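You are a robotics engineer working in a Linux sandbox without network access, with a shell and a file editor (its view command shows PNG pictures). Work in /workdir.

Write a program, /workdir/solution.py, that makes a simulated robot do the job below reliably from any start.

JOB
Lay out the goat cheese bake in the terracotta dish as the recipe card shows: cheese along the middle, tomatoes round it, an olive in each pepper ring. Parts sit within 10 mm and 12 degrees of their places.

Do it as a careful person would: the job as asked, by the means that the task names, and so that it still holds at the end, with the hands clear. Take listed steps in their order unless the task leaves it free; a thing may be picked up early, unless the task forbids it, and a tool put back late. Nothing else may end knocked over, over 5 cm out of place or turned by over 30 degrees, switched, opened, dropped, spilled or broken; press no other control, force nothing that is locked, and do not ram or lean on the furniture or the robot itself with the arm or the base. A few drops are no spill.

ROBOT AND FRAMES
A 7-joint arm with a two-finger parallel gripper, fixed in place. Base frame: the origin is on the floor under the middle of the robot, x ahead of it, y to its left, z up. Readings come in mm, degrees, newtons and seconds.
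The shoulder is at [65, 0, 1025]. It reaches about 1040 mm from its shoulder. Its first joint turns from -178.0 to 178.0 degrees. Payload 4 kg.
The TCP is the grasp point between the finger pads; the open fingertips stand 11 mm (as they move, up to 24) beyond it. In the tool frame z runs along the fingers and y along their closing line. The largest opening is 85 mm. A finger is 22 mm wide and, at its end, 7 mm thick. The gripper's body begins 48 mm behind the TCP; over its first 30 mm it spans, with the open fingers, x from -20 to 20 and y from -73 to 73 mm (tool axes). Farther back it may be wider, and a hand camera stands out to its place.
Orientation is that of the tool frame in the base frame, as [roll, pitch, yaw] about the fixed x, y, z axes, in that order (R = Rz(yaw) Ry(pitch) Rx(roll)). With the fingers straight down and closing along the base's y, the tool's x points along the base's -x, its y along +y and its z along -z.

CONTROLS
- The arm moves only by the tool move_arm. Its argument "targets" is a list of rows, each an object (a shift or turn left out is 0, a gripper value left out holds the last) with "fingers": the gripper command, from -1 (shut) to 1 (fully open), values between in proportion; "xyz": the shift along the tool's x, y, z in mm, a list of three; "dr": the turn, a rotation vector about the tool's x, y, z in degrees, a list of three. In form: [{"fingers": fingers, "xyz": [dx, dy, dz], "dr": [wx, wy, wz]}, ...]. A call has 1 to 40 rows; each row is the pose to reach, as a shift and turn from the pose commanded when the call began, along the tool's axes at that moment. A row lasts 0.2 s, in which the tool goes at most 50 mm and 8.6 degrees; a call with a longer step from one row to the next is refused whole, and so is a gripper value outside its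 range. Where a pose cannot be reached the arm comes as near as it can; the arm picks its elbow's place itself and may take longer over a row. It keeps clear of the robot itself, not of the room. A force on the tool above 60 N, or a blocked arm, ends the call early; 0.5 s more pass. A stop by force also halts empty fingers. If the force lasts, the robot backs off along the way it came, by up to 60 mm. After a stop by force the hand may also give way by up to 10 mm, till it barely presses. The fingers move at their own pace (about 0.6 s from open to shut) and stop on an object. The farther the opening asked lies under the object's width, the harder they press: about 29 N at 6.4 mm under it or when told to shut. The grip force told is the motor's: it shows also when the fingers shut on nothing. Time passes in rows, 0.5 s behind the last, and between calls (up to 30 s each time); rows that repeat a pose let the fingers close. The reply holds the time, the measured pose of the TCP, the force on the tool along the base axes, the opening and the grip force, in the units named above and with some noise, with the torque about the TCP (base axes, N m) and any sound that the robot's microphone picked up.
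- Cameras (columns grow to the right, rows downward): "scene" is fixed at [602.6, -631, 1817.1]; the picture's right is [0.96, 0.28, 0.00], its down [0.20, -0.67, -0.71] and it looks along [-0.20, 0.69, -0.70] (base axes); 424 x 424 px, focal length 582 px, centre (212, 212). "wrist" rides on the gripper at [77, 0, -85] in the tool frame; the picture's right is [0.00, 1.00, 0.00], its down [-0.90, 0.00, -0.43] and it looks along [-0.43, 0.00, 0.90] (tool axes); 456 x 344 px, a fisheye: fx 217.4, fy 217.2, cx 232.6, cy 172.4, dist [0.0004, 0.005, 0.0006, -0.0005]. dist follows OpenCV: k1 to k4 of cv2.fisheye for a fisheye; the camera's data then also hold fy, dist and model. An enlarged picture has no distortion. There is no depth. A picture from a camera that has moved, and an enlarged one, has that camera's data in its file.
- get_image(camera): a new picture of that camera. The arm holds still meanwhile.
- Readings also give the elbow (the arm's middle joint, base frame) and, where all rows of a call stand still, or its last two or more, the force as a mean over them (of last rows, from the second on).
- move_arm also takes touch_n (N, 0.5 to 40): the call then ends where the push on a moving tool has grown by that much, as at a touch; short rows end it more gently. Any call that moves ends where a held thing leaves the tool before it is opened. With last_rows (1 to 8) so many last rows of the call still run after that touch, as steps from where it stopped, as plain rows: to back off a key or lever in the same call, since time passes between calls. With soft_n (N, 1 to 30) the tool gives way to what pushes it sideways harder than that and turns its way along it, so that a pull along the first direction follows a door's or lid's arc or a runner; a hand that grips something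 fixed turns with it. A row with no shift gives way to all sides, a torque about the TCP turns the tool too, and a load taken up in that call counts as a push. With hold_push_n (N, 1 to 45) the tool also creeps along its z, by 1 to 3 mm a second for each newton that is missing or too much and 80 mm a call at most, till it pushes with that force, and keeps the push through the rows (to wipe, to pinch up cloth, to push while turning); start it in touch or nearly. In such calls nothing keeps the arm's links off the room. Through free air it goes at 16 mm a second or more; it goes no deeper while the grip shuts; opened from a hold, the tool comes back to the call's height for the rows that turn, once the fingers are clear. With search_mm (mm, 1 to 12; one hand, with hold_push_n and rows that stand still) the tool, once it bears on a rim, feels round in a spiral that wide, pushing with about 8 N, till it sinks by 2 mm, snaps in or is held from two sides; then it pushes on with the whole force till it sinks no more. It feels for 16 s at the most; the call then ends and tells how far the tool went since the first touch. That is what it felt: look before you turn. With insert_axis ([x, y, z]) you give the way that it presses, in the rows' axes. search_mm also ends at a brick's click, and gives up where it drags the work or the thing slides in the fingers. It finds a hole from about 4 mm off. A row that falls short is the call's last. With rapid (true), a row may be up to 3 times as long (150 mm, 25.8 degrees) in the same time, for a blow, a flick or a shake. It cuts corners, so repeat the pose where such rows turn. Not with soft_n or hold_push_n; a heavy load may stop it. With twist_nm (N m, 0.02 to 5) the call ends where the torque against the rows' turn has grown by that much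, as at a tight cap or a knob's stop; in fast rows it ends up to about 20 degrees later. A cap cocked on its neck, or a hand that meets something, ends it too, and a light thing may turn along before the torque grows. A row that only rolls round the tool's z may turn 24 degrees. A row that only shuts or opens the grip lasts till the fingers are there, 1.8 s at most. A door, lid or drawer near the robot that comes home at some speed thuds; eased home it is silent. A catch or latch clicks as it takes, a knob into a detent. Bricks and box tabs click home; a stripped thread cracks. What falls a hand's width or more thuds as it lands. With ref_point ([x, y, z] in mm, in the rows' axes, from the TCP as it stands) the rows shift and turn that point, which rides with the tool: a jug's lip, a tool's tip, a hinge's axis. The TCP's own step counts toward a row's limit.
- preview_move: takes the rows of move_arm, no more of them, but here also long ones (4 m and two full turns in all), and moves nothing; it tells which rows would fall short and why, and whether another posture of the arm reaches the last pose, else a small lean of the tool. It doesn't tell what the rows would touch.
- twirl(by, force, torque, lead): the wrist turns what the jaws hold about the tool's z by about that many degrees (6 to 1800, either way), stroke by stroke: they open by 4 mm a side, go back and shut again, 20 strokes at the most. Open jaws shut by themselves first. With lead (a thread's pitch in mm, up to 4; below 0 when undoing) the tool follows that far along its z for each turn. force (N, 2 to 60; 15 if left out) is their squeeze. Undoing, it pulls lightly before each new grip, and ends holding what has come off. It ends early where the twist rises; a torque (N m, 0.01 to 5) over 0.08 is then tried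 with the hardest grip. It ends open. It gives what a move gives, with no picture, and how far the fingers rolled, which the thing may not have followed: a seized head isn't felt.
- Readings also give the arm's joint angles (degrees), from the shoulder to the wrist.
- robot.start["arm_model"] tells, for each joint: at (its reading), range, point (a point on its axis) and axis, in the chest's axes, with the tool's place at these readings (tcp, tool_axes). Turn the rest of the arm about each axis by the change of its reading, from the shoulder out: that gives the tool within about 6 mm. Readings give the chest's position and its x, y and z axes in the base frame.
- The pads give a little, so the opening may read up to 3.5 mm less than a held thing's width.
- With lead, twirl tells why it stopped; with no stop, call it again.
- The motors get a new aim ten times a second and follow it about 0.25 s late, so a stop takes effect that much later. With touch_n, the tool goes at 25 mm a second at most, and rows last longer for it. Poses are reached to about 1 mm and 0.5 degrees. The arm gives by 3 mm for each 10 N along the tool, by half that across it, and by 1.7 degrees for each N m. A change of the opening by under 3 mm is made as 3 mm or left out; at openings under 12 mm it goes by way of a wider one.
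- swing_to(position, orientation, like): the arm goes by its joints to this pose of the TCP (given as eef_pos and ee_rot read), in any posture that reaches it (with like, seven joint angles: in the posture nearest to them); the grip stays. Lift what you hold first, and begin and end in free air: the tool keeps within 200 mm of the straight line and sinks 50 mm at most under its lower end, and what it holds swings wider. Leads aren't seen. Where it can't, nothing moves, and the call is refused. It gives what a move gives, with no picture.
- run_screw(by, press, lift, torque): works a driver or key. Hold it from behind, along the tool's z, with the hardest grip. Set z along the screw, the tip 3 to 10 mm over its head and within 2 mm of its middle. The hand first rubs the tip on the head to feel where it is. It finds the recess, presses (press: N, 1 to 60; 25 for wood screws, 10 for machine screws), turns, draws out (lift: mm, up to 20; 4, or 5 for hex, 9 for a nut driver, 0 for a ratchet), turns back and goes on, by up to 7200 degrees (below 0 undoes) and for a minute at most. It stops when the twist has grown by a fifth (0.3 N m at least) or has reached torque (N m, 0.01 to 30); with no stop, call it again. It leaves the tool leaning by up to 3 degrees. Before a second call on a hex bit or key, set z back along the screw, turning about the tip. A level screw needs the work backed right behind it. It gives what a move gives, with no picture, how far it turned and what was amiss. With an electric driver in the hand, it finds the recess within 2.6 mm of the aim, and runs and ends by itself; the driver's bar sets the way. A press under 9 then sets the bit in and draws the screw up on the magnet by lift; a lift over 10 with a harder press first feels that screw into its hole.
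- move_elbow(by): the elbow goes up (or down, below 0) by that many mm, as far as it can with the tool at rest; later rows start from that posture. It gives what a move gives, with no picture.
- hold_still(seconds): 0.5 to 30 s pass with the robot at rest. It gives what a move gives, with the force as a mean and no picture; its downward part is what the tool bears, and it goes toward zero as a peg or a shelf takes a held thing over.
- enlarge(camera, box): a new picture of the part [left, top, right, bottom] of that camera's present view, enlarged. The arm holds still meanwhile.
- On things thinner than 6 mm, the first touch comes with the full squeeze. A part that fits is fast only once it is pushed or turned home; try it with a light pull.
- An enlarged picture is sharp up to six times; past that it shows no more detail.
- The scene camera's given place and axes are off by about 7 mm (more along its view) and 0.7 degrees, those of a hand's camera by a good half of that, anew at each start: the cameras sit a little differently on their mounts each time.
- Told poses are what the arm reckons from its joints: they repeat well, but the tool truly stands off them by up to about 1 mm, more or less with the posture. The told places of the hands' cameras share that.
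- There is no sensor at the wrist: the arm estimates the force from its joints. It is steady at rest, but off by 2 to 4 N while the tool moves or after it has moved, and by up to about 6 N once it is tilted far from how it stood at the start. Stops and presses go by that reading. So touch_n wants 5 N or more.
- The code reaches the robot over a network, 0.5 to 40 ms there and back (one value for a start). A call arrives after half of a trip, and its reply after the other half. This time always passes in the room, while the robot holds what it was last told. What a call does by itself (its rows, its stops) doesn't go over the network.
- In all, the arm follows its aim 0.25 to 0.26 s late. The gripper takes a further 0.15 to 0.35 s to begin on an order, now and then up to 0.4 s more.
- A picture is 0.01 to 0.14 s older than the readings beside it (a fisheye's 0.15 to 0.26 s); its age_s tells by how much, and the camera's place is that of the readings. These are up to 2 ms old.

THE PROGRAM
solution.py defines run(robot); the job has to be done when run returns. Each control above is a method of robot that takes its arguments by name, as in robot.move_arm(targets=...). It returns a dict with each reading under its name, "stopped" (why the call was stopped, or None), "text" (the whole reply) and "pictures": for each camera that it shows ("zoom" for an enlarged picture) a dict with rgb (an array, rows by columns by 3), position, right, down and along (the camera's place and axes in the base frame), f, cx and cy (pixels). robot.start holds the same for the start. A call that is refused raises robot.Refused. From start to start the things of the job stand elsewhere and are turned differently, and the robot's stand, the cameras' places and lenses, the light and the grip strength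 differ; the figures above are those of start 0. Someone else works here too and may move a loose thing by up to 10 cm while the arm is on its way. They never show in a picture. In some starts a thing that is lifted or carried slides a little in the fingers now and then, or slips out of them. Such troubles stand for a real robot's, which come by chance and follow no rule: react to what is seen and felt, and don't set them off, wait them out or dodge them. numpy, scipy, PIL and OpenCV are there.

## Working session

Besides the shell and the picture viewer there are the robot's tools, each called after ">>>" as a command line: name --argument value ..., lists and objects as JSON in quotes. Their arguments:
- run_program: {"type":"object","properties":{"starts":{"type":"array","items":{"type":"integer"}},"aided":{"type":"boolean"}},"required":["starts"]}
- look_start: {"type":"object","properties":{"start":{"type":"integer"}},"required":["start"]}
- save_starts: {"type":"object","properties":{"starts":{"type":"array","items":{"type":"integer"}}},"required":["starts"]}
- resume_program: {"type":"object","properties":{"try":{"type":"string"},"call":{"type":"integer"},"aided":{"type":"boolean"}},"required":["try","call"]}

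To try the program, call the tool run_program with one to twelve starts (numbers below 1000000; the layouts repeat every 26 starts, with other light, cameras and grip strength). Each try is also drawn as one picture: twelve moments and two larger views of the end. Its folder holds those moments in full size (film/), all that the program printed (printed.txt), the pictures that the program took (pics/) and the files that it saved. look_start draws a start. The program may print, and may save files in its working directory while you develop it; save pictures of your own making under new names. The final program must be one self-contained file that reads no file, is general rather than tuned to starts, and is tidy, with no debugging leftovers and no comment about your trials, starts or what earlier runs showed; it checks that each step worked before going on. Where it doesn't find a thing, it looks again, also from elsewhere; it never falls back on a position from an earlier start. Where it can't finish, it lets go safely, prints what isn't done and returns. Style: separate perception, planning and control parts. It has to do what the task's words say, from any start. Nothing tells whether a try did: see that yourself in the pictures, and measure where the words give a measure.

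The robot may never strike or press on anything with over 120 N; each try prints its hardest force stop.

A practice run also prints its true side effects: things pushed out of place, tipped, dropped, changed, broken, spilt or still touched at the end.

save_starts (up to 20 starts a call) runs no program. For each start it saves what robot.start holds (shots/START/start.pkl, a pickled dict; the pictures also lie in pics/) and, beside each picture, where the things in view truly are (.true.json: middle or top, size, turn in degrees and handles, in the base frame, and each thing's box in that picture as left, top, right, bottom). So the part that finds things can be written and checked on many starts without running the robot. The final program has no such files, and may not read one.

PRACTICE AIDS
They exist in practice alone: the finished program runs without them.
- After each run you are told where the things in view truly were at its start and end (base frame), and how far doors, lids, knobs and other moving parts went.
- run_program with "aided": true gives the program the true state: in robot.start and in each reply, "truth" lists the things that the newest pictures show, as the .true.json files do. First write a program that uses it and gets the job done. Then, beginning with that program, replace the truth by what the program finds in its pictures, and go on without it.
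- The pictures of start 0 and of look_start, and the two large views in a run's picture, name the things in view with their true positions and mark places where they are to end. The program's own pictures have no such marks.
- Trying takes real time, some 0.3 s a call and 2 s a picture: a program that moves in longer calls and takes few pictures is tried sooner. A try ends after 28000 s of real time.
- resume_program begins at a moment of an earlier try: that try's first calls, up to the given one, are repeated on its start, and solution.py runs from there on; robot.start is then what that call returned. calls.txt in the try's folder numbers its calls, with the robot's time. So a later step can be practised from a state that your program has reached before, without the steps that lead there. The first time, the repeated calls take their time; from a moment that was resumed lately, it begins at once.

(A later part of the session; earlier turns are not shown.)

```bash
cd /workdir && cat src/b_perception.py
```

```text
# ======================================================================================
# Perception: pictures
# ======================================================================================

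@dataclass(frozen=True, eq=False)
class View:
    """A picture with the camera's frame and, for the wrist camera, the hand in front of it.

    Its tones are logarithmic, so that shade and exposure hardly change the first two:
    redness (R over G), yellowness (G over B) and lightness (G).
    """
    picture: dict
    tones: np.ndarray
    eye: Frame
    tool: Frame = None
    opening: float = 0.0

    @staticmethod
    def of(picture, tool=None, opening=0.0):
        red, green, blue = cv2.split(np.log(picture["rgb"].astype(np.float32) + 8))
        axes = np.column_stack([picture["right"], picture["down"], picture["along"]])
        return View(picture, cv2.merge([red - green, green - blue, green]),
                    Frame(np.array(picture["position"], float), axes), tool, opening)

    def remounted(self, mount):
        return replace(self, eye=self.eye @ mount)

    def project(self, points):
        lens, local = self.picture, self.eye.inner(points)
        aside = np.linalg.norm(local[..., :2], axis=-1, keepdims=True) + 1e-9
        angle = np.arctan2(aside, local[..., 2:])
        if lens.get("model") == "fisheye":
            radius = angle * np.polyval([*lens["dist"][::-1], 1], angle ** 2)
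        else:
            radius = np.tan(np.minimum(angle, 1.5))
        focal = [lens["f"], lens.get("fy", lens["f"])]
        return local[..., :2] / aside * radius * focal + [lens["cx"], lens["cy"]]

    def pixels_per_mm(self, point):
        return self.picture["f"] / np.linalg.norm(point - self.eye.origin)

    def shows(self, points):
        """Whether these points are in the picture and not behind the hand."""
        pixels = self.project(points)
        shown = np.all((pixels > 3) & (pixels < np.array(self.tones.shape[1::-1]) - 4), -1)
        if self.tool is None:
            return shown
        shown &= unit(self.eye.inner(points))[..., 2] > 0.55
        eye = self.tool.inner(self.eye.origin)
        ray = self.tool.inner(points) - eye
        for face in (12, 0, -12):
            share = (face - eye[0]) / np.minimum(ray[..., 0], -1e-6)
            aside = np.abs(eye[1] + share * ray[..., 1]) - self.opening / 2
            behind = fingertip(self.opening) - eye[2] - share * ray[..., 2]
            on_finger = (behind > -3) & (aside > -2) & (aside < finger_thickness(behind + 6) + 6)
            shown &= ~((share < 1) & (on_finger | (behind > 48)))
        return shown


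def sample(image, pixels):
    """The image's values at these pixels, given as an array of any shape by 2."""
    flat = pixels.reshape(-1, 2).astype(np.float32)
    rows = np.resize(flat, (len(flat) // 1024 + 1, 1024, 2))
    values = cv2.remap(image, rows, None, cv2.INTER_LINEAR, borderMode=cv2.BORDER_REPLICATE)
    values = values.reshape(-1, *image.shape[2:])[:len(flat)]
    return values.reshape(pixels.shape[:-1] + image.shape[2:])


def ramp(values, low, high):
    return np.clip((values - low) / (high - low), 0, 1).astype(np.float32)


def slopes(image, blur):
    """The image's gradient as complex numbers."""
    smooth = cv2.GaussianBlur(image, (0, 0), blur)
    return (cv2.Sobel(smooth, -1, 1, 0) + 1j * cv2.Sobel(smooth, -1, 0, 1)) / 8


# ======================================================================================
# Perception: finding things roughly
# ======================================================================================

LEAST_LIKENESS = {CHEESE: 0.42, TOMATO: 0.45, RING: 0.25, OLIVE: 0.4}
SURE_LIKENESS = {CHEESE: 0.6, TOMATO: 0.7, RING: 0.5, OLIVE: 0.62}


def find_card(view):
    """The frame of the recipe card, a white sloping rectangle, or None."""
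    white = view.picture["rgb"].min(2).astype(np.float32)
    white = np.minimum(white / np.percentile(white, 97), 1)

    def border(poses, inset):
        across = np.linspace(-1, 1, 9) * (CARD_WIDTH / 2 - 20)
        along = np.linspace(20, CARD_LENGTH - 20, 7)
        u, v = np.r_[grid(across, [inset, CARD_LENGTH - inset]),
                     grid(np.array([-1, 1]) * (CARD_WIDTH / 2 - inset), along)].T
        flat = poses[:, :1] + 1j * poses[:, 1:2] + np.exp(1j * np.radians(poses[:, 2:])) * (
            v * np.cos(CARD_SLOPE) + 1j * u)
        height = np.broadcast_to(TABLE_Z + 3 + v * np.sin(CARD_SLOPE), flat.shape)
        return np.stack([flat.real, flat.imag, height], -1)

    def best(poses, image, inset):
        inside, outside = (border(poses, side * inset) for side in (1, -1))
        step = sample(image, view.project(inside)) - sample(image, view.project(outside))
        scores = (np.clip(step, -0.35, 0.35) * (view.shows(inside) & view.shows(outside))).mean(1)
        return poses[scores.argmax()], scores.max()

    poses = np.array([[*(SHOULDER + radius * heading(side))[:2], side + skew]
                      for radius in range(450, 1000, 20)
                      for side in np.arange(-105, 105, np.degrees(20 / radius))
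                      for skew in range(-35, 36, 5)])
    blank = cv2.GaussianBlur(cv2.morphologyEx(white, cv2.MORPH_CLOSE, np.ones((7, 7))), (0, 0), 2)
    pose, score = best(poses, blank, 18)
    for inset, step in ((10, 4), (5, 1.5)):
        nearby = grid(*[np.arange(-6, 7)] * 3) * [step, step, step / 4]
        pose, score = best(pose + nearby, white, inset)
    return Frame.level(pose[0], pose[1], TABLE_Z + 3, pose[2]) if score > 0.1 else None


def wood_tone(view, card):
    """The table's colour, taken in front of the card. Other colours are judged against it."""
    points = card.outer(grid(np.arange(-120, -10, 5), np.arange(-450, 450, 5), [0]))
    tones = sample(view.tones, view.project(points[view.shows(points)]))
    return (np.median(tones, 0) * [1, 1, 0]).astype(np.float32)


@dataclass(frozen=True, eq=False)
class TopView:
    """A square of the table, redrawn from one picture as if seen from straight above."""
    CELL = 2.0
    points: np.ndarray
    tones: np.ndarray
    shown: np.ndarray

    @staticmethod
    def of(view, centre, reach, height, card, wood):
        steps = np.arange(-reach, reach + 1, TopView.CELL)
        x, y = np.meshgrid(centre[0] + steps, centre[1] + steps)
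        points = np.stack([x, y, np.full_like(x, height)], -1)
        shown = view.shows(points)
        for share in (0, 0.15, 0.3, 0.45):
            shown &= card_distance(card, points + share * (view.eye.origin - points)) > 8
        blur = max(0.3, 0.5 * TopView.CELL * view.pixels_per_mm(centre))
        tones = sample(cv2.GaussianBlur(view.tones, (0, 0), blur), view.project(points))
        return TopView(points, tones - wood, shown)

    @staticmethod
    def band(inner, outer):
        reach = int(outer / TopView.CELL)
        y, x = np.mgrid[-reach:reach + 1, -reach:reach + 1] * TopView.CELL
        return (np.hypot(x, y) >= inner) & (np.hypot(x, y) <= outer), x + 1j * y

    def mean(self, image, inner, outer):
        """The image's mean between two distances from each cell."""
        band, _ = self.band(inner, outer)
        return cv2.filter2D(image.astype(np.float32), -1, band / band.sum())

    def morph(self, image, operation, radius):
        return cv2.morphologyEx(image.astype(np.float32), operation,
                                self.band(0, radius)[0].astype(np.uint8))

    @cached_property
    def edges(self):
        """The direction across any edge at each cell, as a complex number squared."""
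        square = (slopes(self.tones, 0.7) ** 2).sum(-1)
        return square / (np.abs(square) + 0.012 ** 2) * self.shown

    def follows(self, band, across):
        """How well the edges round each cell follow a band with these directions across it."""
        wanted = band * np.exp(2j * np.angle(across)) / band.sum()
        return (cv2.filter2D(self.edges.real, -1, wanted.real)
                + cv2.filter2D(self.edges.imag, -1, wanted.imag))

    def roundness(self, radius):
        return self.follows(*self.band(radius - 2.5, radius + 2.5))

    def squareness(self, length, width):
        """How well the edges round each cell follow such a rectangle, turned any way."""
        scores, offset = [], self.band(0, length / 2 + 4)[1]
        for along in np.exp(1j * np.radians(range(0, 180, 15))):
            local = offset / along
            past_end, past_side = np.abs(local.real) - length / 2, np.abs(local.imag) - width / 2
            scores.append(self.follows(np.abs(np.maximum(past_end, past_side)) <= 2.5,
                                       along * np.where(past_end > past_side, 1, 1j)))
        return np.max(scores, 0)

    def likeness(self, kind):
        """How much each cell looks like the middle of such a part, up to about 1."""
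        red, yellow, light = cv2.split(self.tones)
        green = ramp(yellow - red, 0.08, 0.22) * ramp(light, 3.0, 3.5) * self.shown
        no_ring = ramp(-self.mean(green, 10, 22), -0.25, -0.1)
        if kind == CHEESE:
            white = ramp(-red - yellow, 0.06, 0.18) * ramp(light, 4.2, 4.5)
            flat_or_on_edge = np.maximum(self.roundness(24), 0.8 * self.squareness(48, 20))
            return flat_or_on_edge * ramp(self.mean(white, 0, 19), 0.1, 0.5) * no_ring
        if kind == RING:
            return 1.5 * (self.mean(green, 13, 22) - self.mean(green, 27, 33)
                          - 0.5 * self.mean(green, 0, 6))
        if kind == TOMATO:
            usual = cv2.medianBlur((255 * ramp(red, 0, 2.55)).astype(np.uint8), 55) / 100
            ripe = ramp(red - usual, 0.15, 0.5) * ramp(red - yellow, 0.15, 0.35) * self.shown
            return self.mean(ripe, 0, 17) - self.mean(ripe, 36, 42)
        dark = ramp(self.morph(light + 0.5 * yellow, cv2.MORPH_BLACKHAT, 16), 0.2, 0.7)
        streak = cv2.dilate(self.mean(dark, 0, 4), self.band(17, 20)[0].astype(np.uint8))
        return ((self.mean(dark, 0, 7) - 0.5 * self.mean(dark, 14, 19) - 0.5 * streak) * no_ring
                * ramp(-self.mean(red + yellow, 0, 6), -0.35, -0.1)
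                * ramp(self.mean(light, 16, 26), 4.0, 4.5))

    def blackness(self):
        """How much each cell looks like the middle of an olive that lies in the sauce."""
        red, yellow, light = cv2.split(self.tones)
        black = (ramp(-self.morph(light + 1.7 * red, cv2.MORPH_OPEN, 4), -4.45, -4.0)
                 * ramp(-red, -0.3, -0.15) * ramp(red - yellow, 0.05, 0.2))
        sauce = self.mean(ramp(red, 0.1, 0.25), 12, 20)
        return (ramp(self.mean(black, 0, 7) - self.mean(black, 13, 18), 0.2, 0.55)
                * ramp(self.roundness(9), 0.2, 0.5) * ramp(sauce, 0.1, 0.3))

    def patches(self, mask, radius):
        """The outlines of the mask's patches, without anything thinner than two radii."""
        solid = self.morph(ndimage.binary_fill_holes(mask), cv2.MORPH_OPEN, radius)
        contours, _ = cv2.findContours(solid.astype(np.uint8), cv2.RETR_EXTERNAL,
                                       cv2.CHAIN_APPROX_NONE)
        return [self.points[cells[:, 0, 1], cells[:, 0, 0], :2].astype(np.float32)
                for cells in contours if len(cells) > 20]


def blend(views, measure, centre, reach, height, card, wood):
    """The mean over the views of a measure of their top views; steep views count most."""
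    total = weights = 0
    for view in views:
        top = TopView.of(view, centre, reach, height, card, wood)
        steepness = unit(view.eye.origin - top.points)[..., 2]
        weight = ramp(top.mean(top.shown, 0, 16), 0.7, 1) * steepness ** 6
        total, weights = total + weight * measure(top), weights + weight
    return top, total / (weights + 0.04)


def find_parts(views, kind, centre, reach, card, wood, dish):
    """Likely places of such parts round a centre, the likeliest first."""
    def likeness(top):
        scores = top.likeness(kind)
        if kind == OLIVE:
            scores = np.maximum(scores, top.blackness() * (rim_distance(dish, top.points) < -8))
        return top.morph(scores, cv2.MORPH_DILATE, 3)

    middle = TABLE_Z + 6 + SIZE[kind][2] / 2
    height = middle + (8 if kind == CHEESE else 0)
    top, scores = blend(views, likeness, centre, reach, height, card, wood)
    scores = cv2.GaussianBlur(scores, (0, 0), 1.5)
    peaks = (scores == ndimage.maximum_filter(scores, 17)) & (scores > LEAST_LIKENESS[kind])
    parts = [Part(kind, Frame.level(*point[:2], middle, 0), score)
             for point, score in zip(top.points[peaks], scores[peaks])]
    return sorted(parts, key=lambda part: -part.score)


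def likeliest(parts, point):
    """Which of these finds is most likely the part that was last seen at this point."""
    def merit(part):
        distance = spacing(part.centre, point)
        return part.score + 0.25 * (distance < 25) - distance / 800

    return max(parts, key=merit)


def apart(part, other):
    """Whether two finds are far enough from each other to be two things."""
    return spacing(part.centre, other.centre) > (SIZE[part.kind][1] + SIZE[other.kind][1]) / 2 - 4


def find_dish(view, centre, card, wood):
    """The frame of the dish, a large red oval, or None. The frame lies on the table."""
    top = TopView.of(view, centre, 450, RIM_Z, card, wood)
    for patch in top.patches(top.shown & (top.tones @ [1, -0.5, 0] > 0.16), 40):
        (x, y), (width, length), angle = cv2.fitEllipse(cv2.convexHull(patch))
        if np.abs(np.array([length, width]) / 2 - DISH_RADII).max() < 30:
            return Frame.level(x, y, TABLE_Z, angle + 90)
    return None


def find_board(views, centre, card, wood):
    """The frame of the cutting board, a rectangle paler than the table, or None."""
    top, pale = blend(views, lambda top: ramp(top.tones @ [-1, -1, 0], 0, 0.45),
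                      centre, 700, BOARD_Z, card, wood)
    pale, points = pale[::2, ::2].astype(np.float32), top.points[::2, ::2]
    cells = grid(*[np.arange(-52, 53)] * 2, [0])[:, [1, 0, 2]] * 2 * TopView.CELL
    best, board = 0.25, None
    for yaw in range(0, 180, 3):
        outside = (np.abs(cells @ turn(UP * yaw))[:, :2] - BOARD_SIZE / 2).max(1).reshape(105, 105)
        border = -np.sign(outside) * (np.abs(outside) < 14)
        scores = cv2.filter2D(pale, -1, 2 * border / np.abs(border).sum())
        if scores.max() > best:
            best, board = scores.max(), Frame.level(*points.reshape(-1, 3)[scores.argmax()], yaw)
    return board
```

```bash
cd /workdir && cat src/c_fitting.py
```

```text
# ======================================================================================
# Perception: fitting outlines
# ======================================================================================

DISH, BOARD, RINGED = "dish", "board", "olive in a ring"
ANGLES = np.linspace(0, 2 * np.pi, 48, endpoint=False)
SPOKES = np.column_stack([np.cos(ANGLES), np.sin(ANGLES), 0 * ANGLES])
LEVEL = 9.0

# What is greater inside a thing than outside, as weights of the tones; None for any change.
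# In a ring an olive lies among dark shadows and mirrors the green all round its edge, so
# there it is told by its redness, which ends a little inside its outline.
INSIDE = {CHEESE: None, RING: None, TOMATO: (1, 0.3, -0.2), OLIVE: (-0.5, -0.5, -1),
          RINGED: (1, 0, 0), DISH: (1, 0, 0), BOARD: (-1, -1, 0.5)}
FAINT_EDGE = {CHEESE: 0.008, RING: 0.04, TOMATO: 0.04, OLIVE: 0.05,
              RINGED: 0.02, DISH: 0.02, BOARD: 0.03}
ANY_CHANGE = np.array([1.5, 1.5, 1.0], np.float32)


def skin(length, left, right, flatness, warp=(0, 0, 0)):
    """Points on the skin of an oblong part. `left` and `right` give how far it reaches to
    either side, at even steps round its outline from the front end to the back. `warp` is
    how it slopes lengthwise and crosswise, and how it twists."""
    steps, round_about = grid(np.linspace(0, np.pi, 61), ANGLES).T
    left, right = (CubicSpline(np.linspace(0, np.pi, len(side) + 2), [0, *side, 0])(steps)
                   for side in (left, right))
    girth = (left + right) / 2
    x, y = length / 2 * np.cos(steps), (left - right) / 2 + girth * np.cos(round_about)
    z = flatness * girth * np.sin(round_about) + np.dot(warp, [x, y, x * y])
    return np.column_stack([x, y, z])


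SKINS = {TOMATO: skin(61.6, [6.4, 15.8, 18.1, 18.0, 16.7, 13.1, 7.5],
                      [8.2, 15.4, 19.3, 19.4, 17.3, 14.2, 9.9], 0.76, (-0.035, -0.05, -0.005)),
         OLIVE: skin(23, [4.5, 7.7, 8.8, 7.7, 4.5], [4.5, 7.7, 8.8, 7.7, 4.5], 0.98)}
SKINS[RINGED] = SKINS[OLIVE] * (1 - 2.4 / np.array(SIZE[OLIVE]))

# The edges of the round parts: radius, height, +1 for an outer edge or -1 for a hole, and
# between which slopes of the view onto the wall there (above 0 from outside) they show.
CIRCLES = {CHEESE: [(23.6, 8.5, 1, -9, 0), (22.4, 10, 1, 0, 9), (23.6, -8.5, 1, 0.1, 9)],
           RING: [(19.4, 5.0, 1, -9, 9), (15.1, 5.0, -1, -9, 9),
                  (20.3, -4.5, 1, 0.2, 9), (15.1, -5.0, -1, -9, -0.25)]}

# How far an outline may differ from the above: all round, then in waves along it.
BUMP_DOUBTS = {CHEESE: [0.2] + [0.7] * 6, RING: [0.2] + [0.7] * 6,
               TOMATO: [0.12], OLIVE: [0.1], RINGED: [0.2]}


def looks(kind, centre):
    """What a part looks like where it lies, as a key to the tables above."""
    return RINGED if kind == OLIVE and centre[2] > CHEESE_TOP_Z else kind


def spread(loop, toward):
    """The points of a loop, spaced evenly as seen from this direction."""
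    closed = np.r_[loop, loop[:1]]
    run = np.r_[0, np.linalg.norm(np.cross(np.diff(closed, axis=0), toward), axis=1).cumsum()]
    even = np.linspace(0, run[-1], len(loop), endpoint=False)
    return np.column_stack([np.interp(even, run, values) for values in closed.T])


def outline(kind, eye):
    """The edges of a part that show from `eye`: points and their anticlockwise tangents,
    all in the part's own frame."""
    if kind in SKINS:
        toward = unit(eye)
        side = unit(np.cross(toward, [0.6, 0.8, 0.01]))
        outward = SPOKES[:, :2] @ np.array([side, np.cross(toward, side)])
        seen = SKINS[kind] / (np.linalg.norm(eye) - SKINS[kind] @ toward)[:, None]
        points = spread(SKINS[kind][(seen @ outward.T).argmax(0)], toward)
        return points, unit(np.roll(points, -1, 0) - np.roll(points, 1, 0))
    points, tangents, face = [], [], np.copysign(1, eye[2])
    for radius, height, sense, low, high in CIRCLES[kind]:
        slope = np.clip((SPOKES @ eye - radius) / (abs(eye[2]) + 1e-6), -8, 8)
        spokes = SPOKES[(slope > low) & (slope <= high)]
        points.append(radius * spokes + face * height * UP)
        tangents.append(face * sense * np.cross(UP, spokes))
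    if abs(unit(eye)[2]) < 0.7:  # seen from the side, its wall ends in two straight edges
        radius, _, half_height = np.array(SIZE[kind]) / 2
        aside = np.degrees(np.arccos(radius / np.hypot(*eye[:2])))
        for side, height in grid([-1, 1], np.arange(2, 2 * half_height - 1, 2) - half_height):
            points.append([radius * heading(bearing(eye) + side * aside) + height * UP])
            tangents.append([side * UP])
    return np.concatenate(points), np.concatenate(tangents)


def bumped(points, bumps):
    """The points of a part's outline, moved in or out by its own size and unevenness."""
    angle = np.arctan2(points[:, 1], points[:, 0])
    waves = [np.cos(0 * angle)] + [wave(k * angle) for k in (2, 3, 4) for wave in (np.cos, np.sin)]
    return points + unit(points * [1, 1, 0]) * (bumps @ waves[:len(bumps)])[:, None]


def outward_in(view, points, tangents):
    """The pixels of edge points, and the direction out of the thing at each."""
    pixels = view.project(points)
    along = unit(view.project(points + tangents) - pixels)
    return pixels, along[:, ::-1] * [-1, 1]


@dataclass(frozen=True, eq=False)
class Edges:
    """Where a view shows an edge near each of some expected points, and how clearly."""
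    view: View
    pixels: np.ndarray
    outward: np.ndarray
    weights: np.ndarray
    shown: np.ndarray
    scale: float

    @staticmethod
    def near(view, kind, points, tangents, reach):
        pixels, outward = outward_in(view, points, tangents)
        scale = view.pixels_per_mm(points.mean(0))
        steps = int(2 * reach * scale) + 7
        offsets = np.arange(-steps, steps + 1) / 2
        line = pixels[:, None] + outward[:, None] * offsets[:, None]
        along = outward[:, None, ::-1] * [1, -1]
        profile = np.mean([sample(view.tones, line + shift * along) for shift in range(-3, 4)], 0)
        drop = -2 * ndimage.gaussian_filter1d(profile, 2, axis=1, order=1)
        strength = (np.linalg.norm(drop * ANY_CHANGE, axis=-1) if INSIDE[kind] is None
                    else np.maximum(drop @ INSIDE[kind], 0))
        clarity = strength ** 2 / (strength ** 2 + FAINT_EDGE[kind] ** 2)
        peak = strength == ndimage.maximum_filter1d(strength, 7, axis=1)
        within = np.abs(offsets) <= reach * scale + 0.5
        nearness = np.exp(-(offsets / (reach * scale + 1)) ** 2)
        merit = peak * within * clarity * strength ** 0.3 * nearness
        if kind == DISH:  # the gloss on the rim makes a second edge, a little farther in
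            merit *= np.exp(offsets / scale / 3.5)
        rows, best = np.arange(len(points)), merit.argmax(1).clip(1, 2 * steps - 1)
        before, at, after = (strength[rows, best + k] for k in (-1, 0, 1))
        nudge = np.clip((after - before) / (2 * at - before - after + 1e-9) / 4, -0.25, 0.25)
        shown = view.shows(points)
        return Edges(view, pixels + outward * (offsets[best] + nudge)[:, None], outward,
                     clarity[rows, best] * (merit.max(1) > 0) * shown, shown, scale)

    def misses(self, points, view=None):
        """How far these points lie outside the edges that were found, in mm."""
        pixels = (view or self.view).project(points)
        return ((pixels - self.pixels) * self.outward).sum(1) / self.scale


def settle(kind, views, shape, values, doubt, reaches, tolerance, aim=lambda view, values: view):
    """Change the values till the outline that they describe lies on the views' edges.

    shape(view, values) gives the outline as the view sees it now, as a function that
    returns its points and tangents for any values. `doubt` is how far each value may
    well be off. Returns the values and the share of the outline that lies on edges.
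    """
    first = values = np.array(values, float)
    for reach in reaches:
        drawn = [shape(view, values) for view in views]
        found = [Edges.near(aim(view, values), kind, *draw(values), reach)
                 for view, draw in zip(views, drawn)]
        weights = np.concatenate([edges.weights for edges in found])

        def misses(trial):
            return np.concatenate([edges.misses(draw(trial)[0], aim(view, trial))
                                   for view, draw, edges in zip(views, drawn, found)])

        for _ in range(3):
            now = misses(values)
            change = 100 * np.column_stack([misses(values + step) - now
                                            for step in np.diag(doubt) / 100])
            trust = weights / (1 + (now / max(tolerance, reach / 3)) ** 2) ** 2 / tolerance ** 2
            values = values - doubt * np.linalg.solve(
                change.T * trust @ change + np.eye(len(values)),
                change.T * trust @ now + (values - first) / doubt)
    shown = sum(edges.shown.sum() for edges in found)
    support = weights @ np.exp(-(misses(values) / (2 * tolerance)) ** 2)
    return values, support / max(shown, len(weights) / 2)


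def edge_field(view, kind):
    """For each pixel the direction out of the thing, if an edge of it runs near by."""
    faint = FAINT_EDGE[kind]
    if INSIDE[kind] is None:
        square = (slopes(view.tones * ANY_CHANGE, 1.5) ** 2).sum(-1)
        edges = square / (np.abs(square) + faint ** 2)
    else:
        drop = -slopes(view.tones @ np.float32(INSIDE[kind]), 1.0)
        edges = drop * np.abs(drop) / (np.abs(drop) ** 2 + faint ** 2)
    return cv2.merge([edges.real.astype(np.float32), edges.imag.astype(np.float32)])


def likely_frames(views, kind, centre, turns, shifts, count):
    """The best few of all these turns and shifts of a part, judged by the views' edges."""
    kind, scores = looks(kind, centre), np.zeros((len(turns), len(shifts)))
    for view in views:
        edges = cv2.GaussianBlur(edge_field(view, kind), (0, 0), view.pixels_per_mm(centre))
        moves = view.project(centre + shifts) - view.project(centre)
        for row, axes in zip(scores, turns):
            frame = Frame(centre, axes)
            points, tangents = outline(kind, frame.inner(view.eye.origin))
            pixels, outward = outward_in(view, frame.outer(points), tangents @ axes.T)
            wanted = (outward @ [1, 1j]) ** (2 if INSIDE[kind] is None else 1)
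            wanted = np.column_stack([wanted.real, wanted.imag]) / len(points)
            row += sample(edges, pixels + moves[:, None]).reshape(len(shifts), -1) @ wanted.ravel()
    return [Frame(centre + shifts[scores[k].argmax()], turns[k])
            for k in np.argsort(-scores.max(1))[:count]]


def refine_part(views, kind, frame, shift_doubt, turn_doubt):
    """Fit a part that is nearly in this frame. The doubts go along the frame's axes."""
    look = looks(kind, frame.origin)

    def posed(values):
        return frame @ Frame(values[:3], turn(values[3:6]))

    def shape(view, values):
        points, tangents = outline(look, posed(values).inner(view.eye.origin))

        def draw(trial):
            pose = posed(trial)
            return pose.outer(bumped(points, trial[6:])), tangents @ pose.axes.T
        return draw

    doubt = np.r_[shift_doubt, turn_doubt, BUMP_DOUBTS[look]]
    values, support = settle(look, views, shape, 0 * doubt, doubt, (2.5, 2.5, 2, 1.5, 1), 0.4)
    return Part(kind, posed(values), support)


def recheck_part(views, part):
    """Fit a part again that should still be as it was."""
    yaw_doubt = 0.01 if part.kind in ROUND else 5
    return refine_part(views, part.kind, part.frame, [3, 3, 0.5], [0.01, 0.01, yaw_doubt])


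def rested(part, levels):
    """The part laid flat on the nearest of these levels, if it is close to lying so."""
    if part.frame.tilt > LEVEL:
        return part
    height = min(np.array(levels) + SIZE[part.kind][2] / 2, key=lambda z: abs(z - part.centre[2]))
    if abs(height - part.centre[2]) > 8:
        height = max(part.centre[2], TABLE_Z + SIZE[part.kind][2] / 2)
    return replace(part, frame=Frame.level(*part.centre[:2], height, part.frame.yaw))


def measure_part(views, guess, levels, rises):
    """Fit a part near a guess to close views from different sides.

    `levels` are the surfaces that it may lie on; a round part may lean from one to another.
    `rises` are the heights above the guess that are tried.
    """
    kind, steps = guess.kind, np.arange(-14, 15, 2)
    shift_doubt = [5, 5, 5 if len(rises) > 1 else 0.5]

    def fits(turns, turn_doubt, rises):
        frames = likely_frames(views, kind, guess.centre, turns, grid(steps, steps, rises), 4)
        return [refine_part(views, kind, frame, shift_doubt, turn_doubt) for frame in frames]

    def merit(part):
        off_level = np.abs(np.array(levels) + SIZE[kind][2] / 2 - part.centre[2]).min()
        return part.score + 0.07 * (part.frame.tilt < LEVEL and off_level < 4.5)

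    if kind not in ROUND:
        turns = [turn(UP * yaw) for yaw in range(0, SYMMETRY[kind], 15)]
        found = fits(turns, [0.01, 0.01, 10], rises)
    else:
        found = [fits([np.eye(3)], [0.01] * 3, rises[k:k + 3])[0] for k in range(0, len(rises), 3)]
        if len(levels) > 1:
            turns = [turn(tilt * heading(side)) for tilt, step in ((12, 45), (22, 30), (33, 24))
                     for side in range(0, 360, step)]
            found += fits(turns, [10, 10, 0.01], rises)
        if len(rises) > 1 and max(map(merit, found)) < 0.75:  # it may have fallen on its edge
            turns = [turn(tilt * heading(side)) for tilt, end in ((54, 360), (72, 360), (90, 180))
                     for side in range(0, end, 15)]
            found += fits(turns, [10, 10, 0.01], rises + (SIZE[kind][0] - SIZE[kind][2]) / 2)
    return rested(max(found, key=merit), levels)


def rim_shape(values):
    """The dish's outline for the values x, y and yaw."""
    dish = Frame.level(values[0], values[1], RIM_Z + 0.5, values[2])
    spokes = np.r_[SPOKES, SPOKES @ turn(UP * 180 / len(SPOKES))]
    radii = np.r_[DISH_RADII, 0]
    return dish.outer(spokes * radii), unit(np.cross(UP, spokes) * radii) @ dish.axes.T


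def measure_dish(views, dish):
    """Fit the dish's rim. Returns its frame and how well the views bear it out."""
    values, support = settle(DISH, views, lambda *_: rim_shape, [*dish.origin[:2], dish.yaw],
                             np.array([10, 10, 5.0]), (8, 4, 2), 0.5)
    return Frame.level(values[0], values[1], TABLE_Z, values[2]), support


def dish_stands(view, dish):
    """Whether the part of the rim that this view shows is where the dish should be."""
    seen, support = measure_dish([view], dish)
    rim, _ = rim_shape([*seen.origin[:2], seen.yaw])
    shown = view.shows(rim)
    return (support > min(0.38, 0.76 * shown.mean())
            and np.abs(rim_distance(dish, rim[shown])).mean() < 4)


def measure_mount(views, dish):
    """How the wrist camera sits off its told place, from views of the dish's rim."""
    def mount(values):
        return Frame(values[3:6], turn(values[6:]))

    guess = [*dish.origin[:2], dish.yaw] + [0] * 6
    doubt = np.array([20, 20, 5, 4, 4, 4, 0.5, 0.5, 0.5])
    values, support = settle(DISH, views, lambda *_: rim_shape, guess, doubt, (12, 8, 5, 3, 2), 0.5,
                             lambda view, values: view.remounted(mount(values)))
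    return mount(values), Frame.level(values[0], values[1], TABLE_Z, values[2]), support


def measure_board(views, board):
    """Fit the edges of the cutting board."""
    steps = np.linspace(-0.45, 0.45, 16)
    side = np.column_stack([0 * steps + 0.5, steps, 0 * steps])
    points = np.concatenate([side @ turn(UP * 90 * k).T for k in range(4)])
    tangents = np.repeat([heading(90 * k + 90) for k in range(4)], len(steps), 0)

    def draw(values):
        frame = Frame.level(values[0], values[1], BOARD_Z, values[2])
        return frame.outer(points * [*BOARD_SIZE, 0]), tangents @ frame.axes.T

    values, _ = settle(BOARD, views, lambda *_: draw, [*board.origin[:2], board.yaw],
                       np.array([10, 10, 3.0]), (10, 6, 3), 1.0)
    return Frame.level(values[0], values[1], BOARD_Z, values[2])
```

```bash
cd /workdir && cat src/d_planning.py src/e_control.py
```

```text
# ======================================================================================
# Planning
# ======================================================================================

@dataclass(frozen=True)
class Place:
    """Where the recipe wants a part, in the dish's frame, and the place that it lies on."""
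    kind: str
    x: float
    y: float
    yaw: float = 0.0
    on: "Place" = None

    @property
    def frame(self):
        floor = CHEESE_TOP_Z if self.on else SAUCE_Z
        return Frame.level(self.x, self.y, floor - TABLE_Z + SIZE[self.kind][2] / 2, self.yaw)

    @property
    def stack(self):
        """This place and those under it."""
        return [self] + (self.on.stack if self.on else [])

    def error(self, frame):
        """How far a part with this frame in the dish is off: in mm and in degrees."""
        twist = 0 if self.kind in ROUND else wrap(frame.yaw - self.yaw, 180)
        return np.linalg.norm(frame.origin - self.frame.origin), max(abs(twist), frame.tilt)

    def __str__(self):
        return f"{self.kind} at ({self.x:.0f}, {self.y:.0f}) in the dish"


def recipe():
    """The card's steps in their order: cheese, tomatoes on either side, rings, olives."""
    cheeses = [Place(CHEESE, x, 0) for x in (-60, 0, 60)]
    tomatoes = [Place(TOMATO, x, side * y, side * yaw) for side in (1, -1)
                for x, y, yaw in ((-74, 51, 16.5), (74, 51, -16.5), (0, 61, 0))]
    rings = [Place(RING, cheese.x, 0, on=cheese) for cheese in cheeses]
    olives = [Place(OLIVE, ring.x, 0, on=ring) for ring in rings]
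    return cheeses + tomatoes + rings + olives


class Trouble(Exception):
    """A step did not work out."""


UPPER_ARM, FOREARM, WRIST_BACK = 420.8, 314.3, 309.5
LEAST_STRETCH, MOST_STRETCH = 280.0, 722.0
MOST_TWIST, MOST_TILT, LEAST_BEND = 138.0, 58.0, 6.0
WIDE_OPEN = 85.0
APPROACH = 55.0
CARRY_Z = RIM_Z + 20
VIEW_DISTANCE = {CHEESE: 240.0, TOMATO: 240.0, RING: 240.0, OLIVE: 175.0}
BERTH = {CHEESE: 2.0, RING: 0.0}  # extra room that the fingers leave beside a round part
FINGERS_DOWN = np.diag([1.0, -1.0, -1.0])


def pointing(yaw, lean):
    """Tool axes: fingers down at this yaw, then leaned by this rotation vector."""
    return turn(lean) @ turn(UP * yaw) @ FINGERS_DOWN


def yaw_and_lean(axes):
    lean = tilt_to(-axes[:, 2])
    return bearing(turn(-lean) @ axes[:, 0]), lean


def wrist(tool):
    """The wrist as seen from the shoulder."""
    return tool.outer([0, 0, -WRIST_BACK]) - SHOULDER


def twist(tool):
    """About how far the last joint is turned for this pose."""
    return wrap(yaw_and_lean(tool.axes)[0] - bearing(wrist(tool)))


def reach_margin(tool):
    stretch = np.linalg.norm(wrist(tool))
    return min(stretch - LEAST_STRETCH, MOST_STRETCH - stretch)


def wrist_bend(tool):
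    """How far the hand hangs down from the line of the forearm, with the elbow up.
    Below 0 the wrist would flip over."""
    stretch = np.linalg.norm(wrist(tool))
    cosine = (FOREARM ** 2 + stretch ** 2 - UPPER_ARM ** 2) / (2 * FOREARM * stretch)
    forearm = np.arccos(np.clip(cosine, -1, 1)) - np.arcsin(wrist(tool)[2] / stretch)
    hand = np.arctan2(-tool.axes[2, 2], tool.axes[:, 2] @ heading(bearing(wrist(tool))))
    return np.degrees(hand - forearm)


def comfortable(tool):
    return (abs(twist(tool)) < MOST_TWIST and wrist_bend(tool) > LEAST_BEND
            and tool.axes[2, 2] < -np.cos(np.radians(MOST_TILT)))


def backed(tool, distance):
    return tool.shifted(-distance * tool.axes[:, 2])


@cache
def hand_points(opening):
    """Points on the fingers, the gripper's body, the camera and the wrist, in the tool frame."""
    tip = fingertip(opening)
    fingers = [(x, side * (opening / 2 + share * finger_thickness(behind)), tip - behind)
               for behind, x, side, share in grid([0, 2.5, 5, 7, 9, 14, 20, 27, 35, 50],
                                                  [-11, -5.5, 0, 5.5, 11], [-1, 1], [0, 1])]
    return np.r_[fingers, grid([-20, 20], np.linspace(-73, 73, 7), [-48, -78]),
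                 grid([55, 110], [-30, 0, 30], [-65, -160]),
                 50 * SPOKES[::4] - 180 * UP, 55 * SPOKES[::4] - WRIST_BACK * UP]


@dataclass(frozen=True, eq=False)
class Surroundings:
    """What the hand has to keep clear of. `loose` parts are known only roughly; `shunned`
    are tool poses in which a grip has failed."""
    card: Frame
    dish: Frame = None
    board: Frame = None
    placed: tuple = ()
    loose: tuple = ()
    shunned: tuple = ()

    def card_room(self, tool):
        return card_distance(self.card, tool.outer(hand_points(WIDE_OPEN))).min()

    def room(self, points):
        """The least distance of these points from anything. Heights are known well, so
        room above a flat top counts fourfold. The hand may not straddle the dish's wall."""
        def above(level):
            return 4 * (points[:, 2] - level)

        rim = rim_distance(self.dish, points)
        wall = np.interp(points[:, 2], [SAUCE_Z, RIM_Z], [-10, -5]) - rim
        beside_wall = np.minimum(wall, above(SAUCE_Z)) if np.median(rim) < -4 else rim
        gaps = [above(TABLE_Z), card_distance(self.card, points) - 12,
                np.maximum(beside_wall, points[:, 2] - RIM_Z)]
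        if self.board:
            gaps.append(np.maximum(board_distance(self.board, points) - 1, above(BOARD_Z)))
        for part in self.placed + self.loose:
            local, half = part.frame.inner(points), np.array(SIZE[part.kind]) / 2
            if part in self.loose:
                half = np.array([half[0], half[0], half[2] + 4])
            if part.kind in ROUND:
                gap = np.maximum(np.hypot(*local.T[:2]) - half[0] - BERTH[part.kind],
                                 4 * (local[:, 2] - half[2]))
            else:
                radii = np.linalg.norm(local / half, 2.3, axis=1)
                gap = np.linalg.norm(local, axis=1) * (1 - 1 / radii)
            gaps.append(np.maximum(gap, -2) if part in self.loose else gap)
        return np.min(gaps)

    def failures(self, tool):
        """How often a grip much like this one has failed."""
        return sum(np.linalg.norm(tool.origin - other.origin) < 4
                   and abs(tool.axes[:, 1] @ other.axes[:, 1]) > 0.95 for other in self.shunned)


@dataclass(frozen=True, eq=False)
class Grip:
    """A way to hold a part: the tool's frame in the part's frame, and the width held."""
    tool: Frame
    width: float
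    cost: float


@dataclass(frozen=True, eq=False)
class Transfer:
    """A plan for one part: where and how wide the hand takes it and where it lets go."""
    part: Part = None
    grip: Grip = None
    pick: Frame = None
    put: Frame = None
    opening: float = 0.0
    cost: float = np.inf

    @property
    def result(self):
        return Part(self.part.kind, self.put @ self.grip.tool.inverse())

    @property
    def is_nudge(self):
        move = self.pick.inverse() @ self.put
        return np.linalg.norm(move.origin) < 14 and np.linalg.norm(turn_vector(move.axes)) < 35


# The choices for a grip, each with its cost: the closing line's angle to the part's long
# axis, the fingertips' height above its underside, and its place across the pads.
HOLDS = {CHEESE: ({90: 0}, {5: 0, 9: 1, 13: 3}, {0: 0}),
         RING: ({90: 0}, {2: 0, 4: 1.5, 6: 4}, {0: 0}),
         TOMATO: ({90: 0, 270: 0}, {7: 0.5, 9: 0, 11: 1.5}, {0: 0}),
         OLIVE: ({90: 0}, {5.5: 0}, {0: 0, -5: 1.5, 5: 1.5})}
# By how much the closing line may slope on an oblong part, each with its cost.
ROLLS = {TOMATO: {0: 0, -10: 1, 10: 1, -20: 8, 20: 8},
         OLIVE: {0: 0, -10: 5, 10: 5, -20: 10, 20: 10}}
# Grips that free an olive from a tight spot, but may turn it.
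SKEW_ANGLES = {angle: abs(angle - 90) / 15 for angle in range(0, 180, 15)}
# By how much the fingers may stand wider than a part as they come down, each with its cost.
GAPS = {kind: {16: 0, 8: 1.5} for kind in SIZE} | {TOMATO: {16: 0, 8: 1.5, 4: 6}}
RELEASE_GAP = 2.0
LEAST_ROOM = -4.0
DETOUR_COST = 6.0


@cache
def cross_grips(kind, skew=False):
    """The ways to hold a part across its middle."""
    length, breadth, height = SIZE[kind]
    angles, heights, sides = HOLDS[kind]
    angles = SKEW_ANGLES if skew and kind == OLIVE else angles
    rolls, pitches = ROLLS.get(kind, {0: 0}), range(-32, 33, 8)
    least_depth, firm_depth = (3.5, 7.5) if kind == TOMATO else (-2.5, 2.0)
    found = []
    for angle, tips, aside, roll, pitch in product(angles, heights, sides, rolls, pitches):
        axes = turn(UP * (angle + 90)) @ FINGERS_DOWN @ turn([roll, 0, 0]) @ turn([0, pitch, 0])
        beyond_middle = (height / 2 - tips - 11 * abs(axes[2, 0])) / abs(axes[2, 2])
        if beyond_middle < least_depth:
            continue
        width = np.linalg.norm(heading(angle) * [length, breadth, 0])
        if kind not in ROUND:
            width *= np.sqrt(1 - (min(0, beyond_middle) / (height / 2)) ** 2)
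        if kind == TOMATO:  # it is lopsided: narrower where the closing line rises to its left
            width += np.interp(axes[2, 1] / axes[1, 1], [-0.17, 0, 0.17], [0.7, 0, -2.0])
        cost = angles[angle] + heights[tips] + sides[aside]
        cost += rolls[roll] + abs(pitch) / 8 + max(0, firm_depth - beyond_middle)
        tool = Frame(axes @ [aside, 0, beyond_middle - fingertip(width)], axes)
        found.append(Grip(tool, width, cost))
    return found


def edge_grips(kind):
    """The ways to hold a round part that stands on its edge: across its whole width."""
    width = SIZE[kind][0]
    turns = [FINGERS_DOWN @ turn([0, pitch, 0]) for pitch in (70, -70, 90, -90, 50, -50)]
    return [Grip(Frame(axes @ [0, 0, 10 - fingertip(width)], axes), width, 0) for axes in turns]


def end_grips():
    """The ways to hold a tomato by its ends, where the fingers have no room beside it."""
    length = SIZE[TOMATO][0]
    turns = [pointing(yaw, 0 * UP) @ turn([0, pitch, 0])
             for yaw, pitch in grid([90, 270], range(-32, 33, 8))]
    tools = [Frame(axes @ [0, 0, 8 - fingertip(length)], axes) for axes in turns]
    return [Grip(tool, length, 6 + tool.tilt / 8) for tool in tools]


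def parking_grips(part):
    """All ways to get hold of a part, also those too inexact to lay it in its place."""
    if part.on_edge:
        return edge_grips(part.kind)
    return cross_grips(part.kind, skew=True) + (end_grips() if part.kind == TOMATO else [])


def best_pose(kind, frame, grip, gap, around):
    """The cost and the best tool pose for this grip on a part in this frame, with the
    fingers opening by a gap."""
    hand = np.r_[hand_points(grip.width), hand_points(grip.width + gap)]
    best = np.inf, None
    for yaw in range(0, 360, SYMMETRY[kind]):
        tool = frame @ Frame.level(0, 0, 0, yaw) @ grip.tool
        raised = tool.shifted(UP * (CARRY_Z - TABLE_Z))
        margin = min(reach_margin(pose) for pose in (tool, raised, backed(tool, APPROACH)))
        if margin < 0 or not comfortable(tool):
            continue
        cost = (twist(tool) / 110) ** 2 + tool.tilt / 20 + max(0, 20 - margin) / 20
        cost += 8 * around.failures(tool)
        if cost < best[0]:
            room = around.room(tool.outer(hand))
            cost += max(0, 6 - room) ** 2 / 3 if room > LEAST_ROOM else np.inf
            best = min(best, (cost, tool), key=itemgetter(0))
    return best


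def plan_transfer(part, grips, goals, around):
    """The best way to take a part to one of the goals: pairs of a frame and a cost.
    The plan's cost is infinite if there is no way."""
    plan = Transfer()
    for grip in sorted(grips, key=attrgetter("cost")):
        for gap, extra in GAPS[part.kind].items():
            if grip.cost + extra >= plan.cost:
                break
            pick_cost, pick = best_pose(part.kind, part.frame, grip, gap, around)
            for goal, goal_cost in goals:
                cost = grip.cost + extra + pick_cost + goal_cost
                if cost < plan.cost:
                    put_cost, put = best_pose(part.kind, goal, grip, RELEASE_GAP, around)
                    if cost + put_cost < plan.cost:
                        plan = Transfer(part, grip, pick, put, grip.width + gap, cost + put_cost)
    return plan


def plan_placing(part, goals, around):
    """The best way to take a part straight to its place."""
    return plan_transfer(part, cross_grips(part.kind), goals, around)


def resting_frames(part, spots):
    """The frames in which a part may be let go on these spots. One that stands on its edge
    is let go at a slant, from which it falls flat."""
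    if part.on_edge:
        turns = [turn(45 * heading(side)) for side in range(0, 360, 45)]
    else:
        turns = [turn(UP * yaw) for yaw in range(0, SYMMETRY[part.kind], 45)]
    return [Frame(spot - UP * Part(part.kind, Frame(0 * UP, axes)).foot, axes)
            for spot in spots for axes in turns]


def plan_parking(part, spots, around):
    """The best way to lay a part on one of these free spots."""
    stops = [(stop, 0) for stop in resting_frames(part, spots)]
    return plan_transfer(part, parking_grips(part), stops, around)


def plan_detour(part, spots, goals, around):
    """The best way to lay a part on one of these free spots, so turned that it can be
    taken anew from there to a goal. The plan's cost covers both legs."""
    stops = [(stop, DETOUR_COST + plan_placing(Part(part.kind, stop), goals, around).cost)
             for stop in resting_frames(part, spots)]
    return plan_transfer(part, parking_grips(part), sorted(stops, key=itemgetter(1)), around)


def plan_view(seat, eye, target, around, turned=0, leaned=0, baseline=0):
    """Tool poses that put the camera, which sits at `seat` on the tool, at `eye` and a
    baseline to the side of it, with the target in view. The tool is twisted and leaned
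    outward about as asked; a place out of reach is drawn in."""
    outward = heading(bearing(eye - SHOULDER))
    inward = outward * np.sign(450 - spacing(eye, SHOULDER))
    options = grid(np.arange(0, 400, 20), np.arange(-120, 121, 20), np.arange(-18, 25, 6), [1, -1])
    costs = np.abs(options[:, :3] - [0, turned, leaned]) @ [1 / 2, 1 / 15, 1 / 4]
    for pull, yaw, lean, side in options[np.argsort(costs, kind="stable")]:
        axes = pointing(bearing(outward) + yaw, np.cross(outward, UP) * lean)
        first = Frame(eye + pull * inward - axes @ seat.origin, axes)
        poses = first, first.shifted(side * baseline * axes[:, 1])
        sights = [unit((tool @ seat).inner(target)) for tool in poses]
        if (all(reach_margin(tool) > 0 and abs(twist(tool)) < MOST_TWIST for tool in poses)
                and all(-0.5 < sight[1] < 0.1 and sight[2] > 0.8 for sight in sights)
                and all(tool.outer(hand_points(WIDE_OPEN))[:, 2].min() > CARRY_Z for tool in poses)
                and all(around.card_room(tool) > 30 for tool in poses)):
            return poses
    raise Trouble("no place to look from")


def straight_path(start, goal, step, turn_step=6.0):
    """Poses on the straight line from start to goal, a step apart at most."""
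    move = start.inverse() @ goal
    rotation = turn_vector(move.axes)
    count = int(max(np.linalg.norm(move.origin) / step, np.linalg.norm(rotation) / turn_step)) + 1
    return [start @ Frame(share * move.origin, turn(share * rotation))
            for share in np.arange(1, count + 1) / count]


def plan_path(start, start_twist, goal, around, step):
    """Poses from start to goal, a step apart at most. The way bends where a straight one
    would leave the arm's reach or come near the card."""
    (yaw, lean), (goal_yaw, goal_lean) = yaw_and_lean(start.axes), yaw_and_lean(goal.axes)
    swing = (bearing(wrist(goal)) + twist(goal)) - (bearing(wrist(start)) + start_twist)
    swing += wrap(goal_yaw - yaw - swing)
    distance = np.linalg.norm(goal.origin - start.origin)
    angle = abs(swing) + np.linalg.norm(goal_lean - lean)
    count = int(1.3 * max(distance / step, angle / 7.5)) + 1
    shares = np.arange(1, count + 1) / count
    shares -= 0.2 * np.sin(2 * np.pi * shares) / (2 * np.pi)

    def path(bend):
        for share in shares:
            point = start.origin + share * (goal.origin - start.origin)
            pull = np.clip(450 - spacing(point, SHOULDER), -distance / 4, distance / 4)
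            point = point + heading(bearing(point - SHOULDER)) * pull * bend * np.sin(np.pi * share)
            yield Frame(point, pointing(yaw + share * swing, lean + share * (goal_lean - lean)))

    def shortfall(poses):
        return max(max(0, -5 - reach_margin(pose), 25 - around.card_room(pose)) for pose in poses)

    poses = min((list(path(bend)) for bend in (0, 0.25, 0.5, 0.75, 1)), key=shortfall)
    legs = pairwise([start, *poses])
    return [pose for leg in legs for pose in straight_path(*leg, 1.15 * step, 8)]


# ======================================================================================
# Control
# ======================================================================================

class Arm:
    """Moves the arm and the fingers, and checks that they did as asked."""
    HOLDING_FORCE, SLACK_FORCE = 1.0, 3.5
    SQUEEZE = {CHEESE: 3.0, RING: 4.6, TOMATO: 6.6, OLIVE: 4.2}  # closing past the width, mm

    def __init__(self, robot):
        self.robot, self.reading = robot, robot.start
        self.aimed_opening = WIDE_OPEN

    @property
    def pose(self):
        return Frame(np.array(self.reading["eef_pos"], float),
                     Rotation.from_euler("xyz", self.reading["ee_rot"], degrees=True).as_matrix())

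    @property
    def opening(self):
        return self.reading["opening"]

    @property
    def holding(self):
        return self.reading["gripper_force"] > self.HOLDING_FORCE

    @property
    def jolted(self):
        """Whether the last move ended early only because the held part gave a little."""
        return self.holding and "left the tool" in (self.reading["stopped"] or "")

    def command(self, control, **arguments):
        try:
            self.reading = control(**arguments)
        except self.robot.Refused as refusal:
            raise Trouble(f"the robot refused: {refusal}") from refusal

    def follow(self, poses, **guard):
        """Pass through the poses. Returns why the arm stopped early, or None."""
        aimed = self.pose
        poses = list(poses)
        while poses:
            batch, poses = poses[:20], poses[20:]
            steps = [aimed.inverse() @ pose for pose in batch + batch[-1:] * (0 if poses else 2)]
            self.command(self.robot.move_arm, targets=[
                {"xyz": step.origin.tolist(), "dr": turn_vector(step.axes).tolist(),
                 "fingers": self.aimed_opening / 42.5 - 1} for step in steps], **guard)
            if self.reading["stopped"]:
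                return self.reading["stopped"]
            aimed = batch[-1]
        return None

    def slide(self, goal, step=30.0, **guard):
        """Go straight to a pose near by. Returns why the arm stopped early, or None."""
        for _ in range(4):
            stop = self.follow(straight_path(self.pose, goal, step), **guard)
            if not self.jolted:
                break
        return stop

    def rise(self, height):
        if self.pose.origin[2] < height - 2:
            self.slide(self.pose.shifted(UP * (height - self.pose.origin[2])))

    def head_for(self, goal, around, step):
        last_joint = self.reading["joint angles"][6]
        now = last_joint + wrap(twist(self.pose) - last_joint)
        stop = self.follow(plan_path(self.pose, now, goal, around, step))
        if stop and not self.jolted:
            raise Trouble(f"stopped on the way: {stop}")

    def travel(self, goal, around, step=40.0):
        """Go to a pose through free air, never lower than the lower end."""
        for _ in range(5):
            self.head_for(goal, around, step)
            self.turn_shoulder_back(around)
            self.raise_elbow()
            miss = self.pose.inverse() @ goal
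            if np.linalg.norm(miss.origin) < 5 and np.linalg.norm(turn_vector(miss.axes)) < 2:
                return
        raise Trouble("the arm did not get there")

    def turn_shoulder_back(self, around):
        """When the elbow passes over the shoulder, the first joint may spin half round and
        would then soon meet its end. Swing it back, high above everything."""
        side = bearing(wrist(self.pose))
        elbow_ahead = (np.array(self.reading["elbow"]) - SHOULDER) @ heading(side)
        if elbow_ahead < 80 or self.reading["joint angles"][1] > 0:
            return
        self.rise(CARRY_Z + 100)
        aloft = Frame(SHOULDER + 430 * heading(side) + 75 * UP, pointing(side, 0 * UP))
        self.head_for(aloft, around, 30)
        if self.pose.origin[2] > SHOULDER[2] + 50:
            with suppress(Trouble):
                self.command(self.robot.swing_to, position=self.reading["eef_pos"],
                             orientation=self.reading["ee_rot"],
                             like=[float(side), 20, 0, 90, 0, 75, 0])

    def raise_elbow(self):
        """Bring the elbow back up if it has swung aside, where the arm is less exact."""
        line = unit(wrist(self.pose))
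        elbow = np.array(self.reading["elbow"]) - SHOULDER
        elbow -= line * (elbow @ line)
        highest = np.linalg.norm(elbow) * np.hypot(*line[:2])
        if elbow[2] < 0.94 * highest:
            self.command(self.robot.move_elbow, by=float(highest - elbow[2]))

    def feel_to(self, goal, step):
        """Go straight to a pose, stopping at a touch. Returns how far short it ended."""
        self.slide(goal, step, touch_n=7)
        return np.linalg.norm(goal.origin - self.pose.origin)

    def open_to(self, opening):
        """Set the fingers and wait till they have come to rest."""
        self.aimed_opening = float(np.clip(opening, 0, WIDE_OPEN))
        self.follow([self.pose])
        self.command(self.robot.hold_still, seconds=0.5)

    def grip(self, kind, width):
        """Close in one stroke on a part of about this width, firmly but not so as to bruise
        it. Returns whether the fingers stopped on it."""
        self.open_to(width - self.SQUEEZE[kind])
        if kind == TOMATO and self.reading["gripper_force"] < self.SLACK_FORCE:
            self.open_to(self.aimed_opening - 4)  # one that has rolled over is narrower
        return self.holding and self.opening < width + 3

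    def release(self):
        """Open just enough to free what is held, and draw the fingers back from it."""
        for _ in range(3):
            self.open_to(self.opening + RELEASE_GAP + 2.5)
            if not self.holding:
                break
        self.slide(backed(self.pose, 40), 15)


class Camera:
    """Takes pictures with the wrist camera."""

    def __init__(self, arm):
        self.arm = arm
        self.plain = View.of(arm.robot.start["pictures"]["wrist"])
        self.seat = arm.pose.inverse() @ self.plain.eye
        self.mount = Frame.level(0, 0, 0, 0)

    def view(self, reply, name):
        as_told = View.of(reply["pictures"][name], self.arm.pose, self.arm.opening)
        return as_told.remounted(self.mount)

    def look(self):
        return self.view(self.arm.robot.get_image(camera="wrist"), "wrist")

    def zoom(self, target, radius):
        """An enlarged picture of what lies within a radius of the target."""
        now = replace(self.plain, eye=self.arm.pose @ self.seat)
        size = np.array(now.tones.shape[1::-1])
        angle = np.arctan(radius / np.linalg.norm(target - now.eye.origin))
        half = min(size.min() // 2 - 1, int(now.picture["f"] * angle))
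        middle = np.clip(now.project(target), half, size - half).astype(int)
        box = np.r_[middle - half, middle + half].tolist()
        return self.view(self.arm.robot.enlarge(camera="wrist", box=box), "zoom")
```

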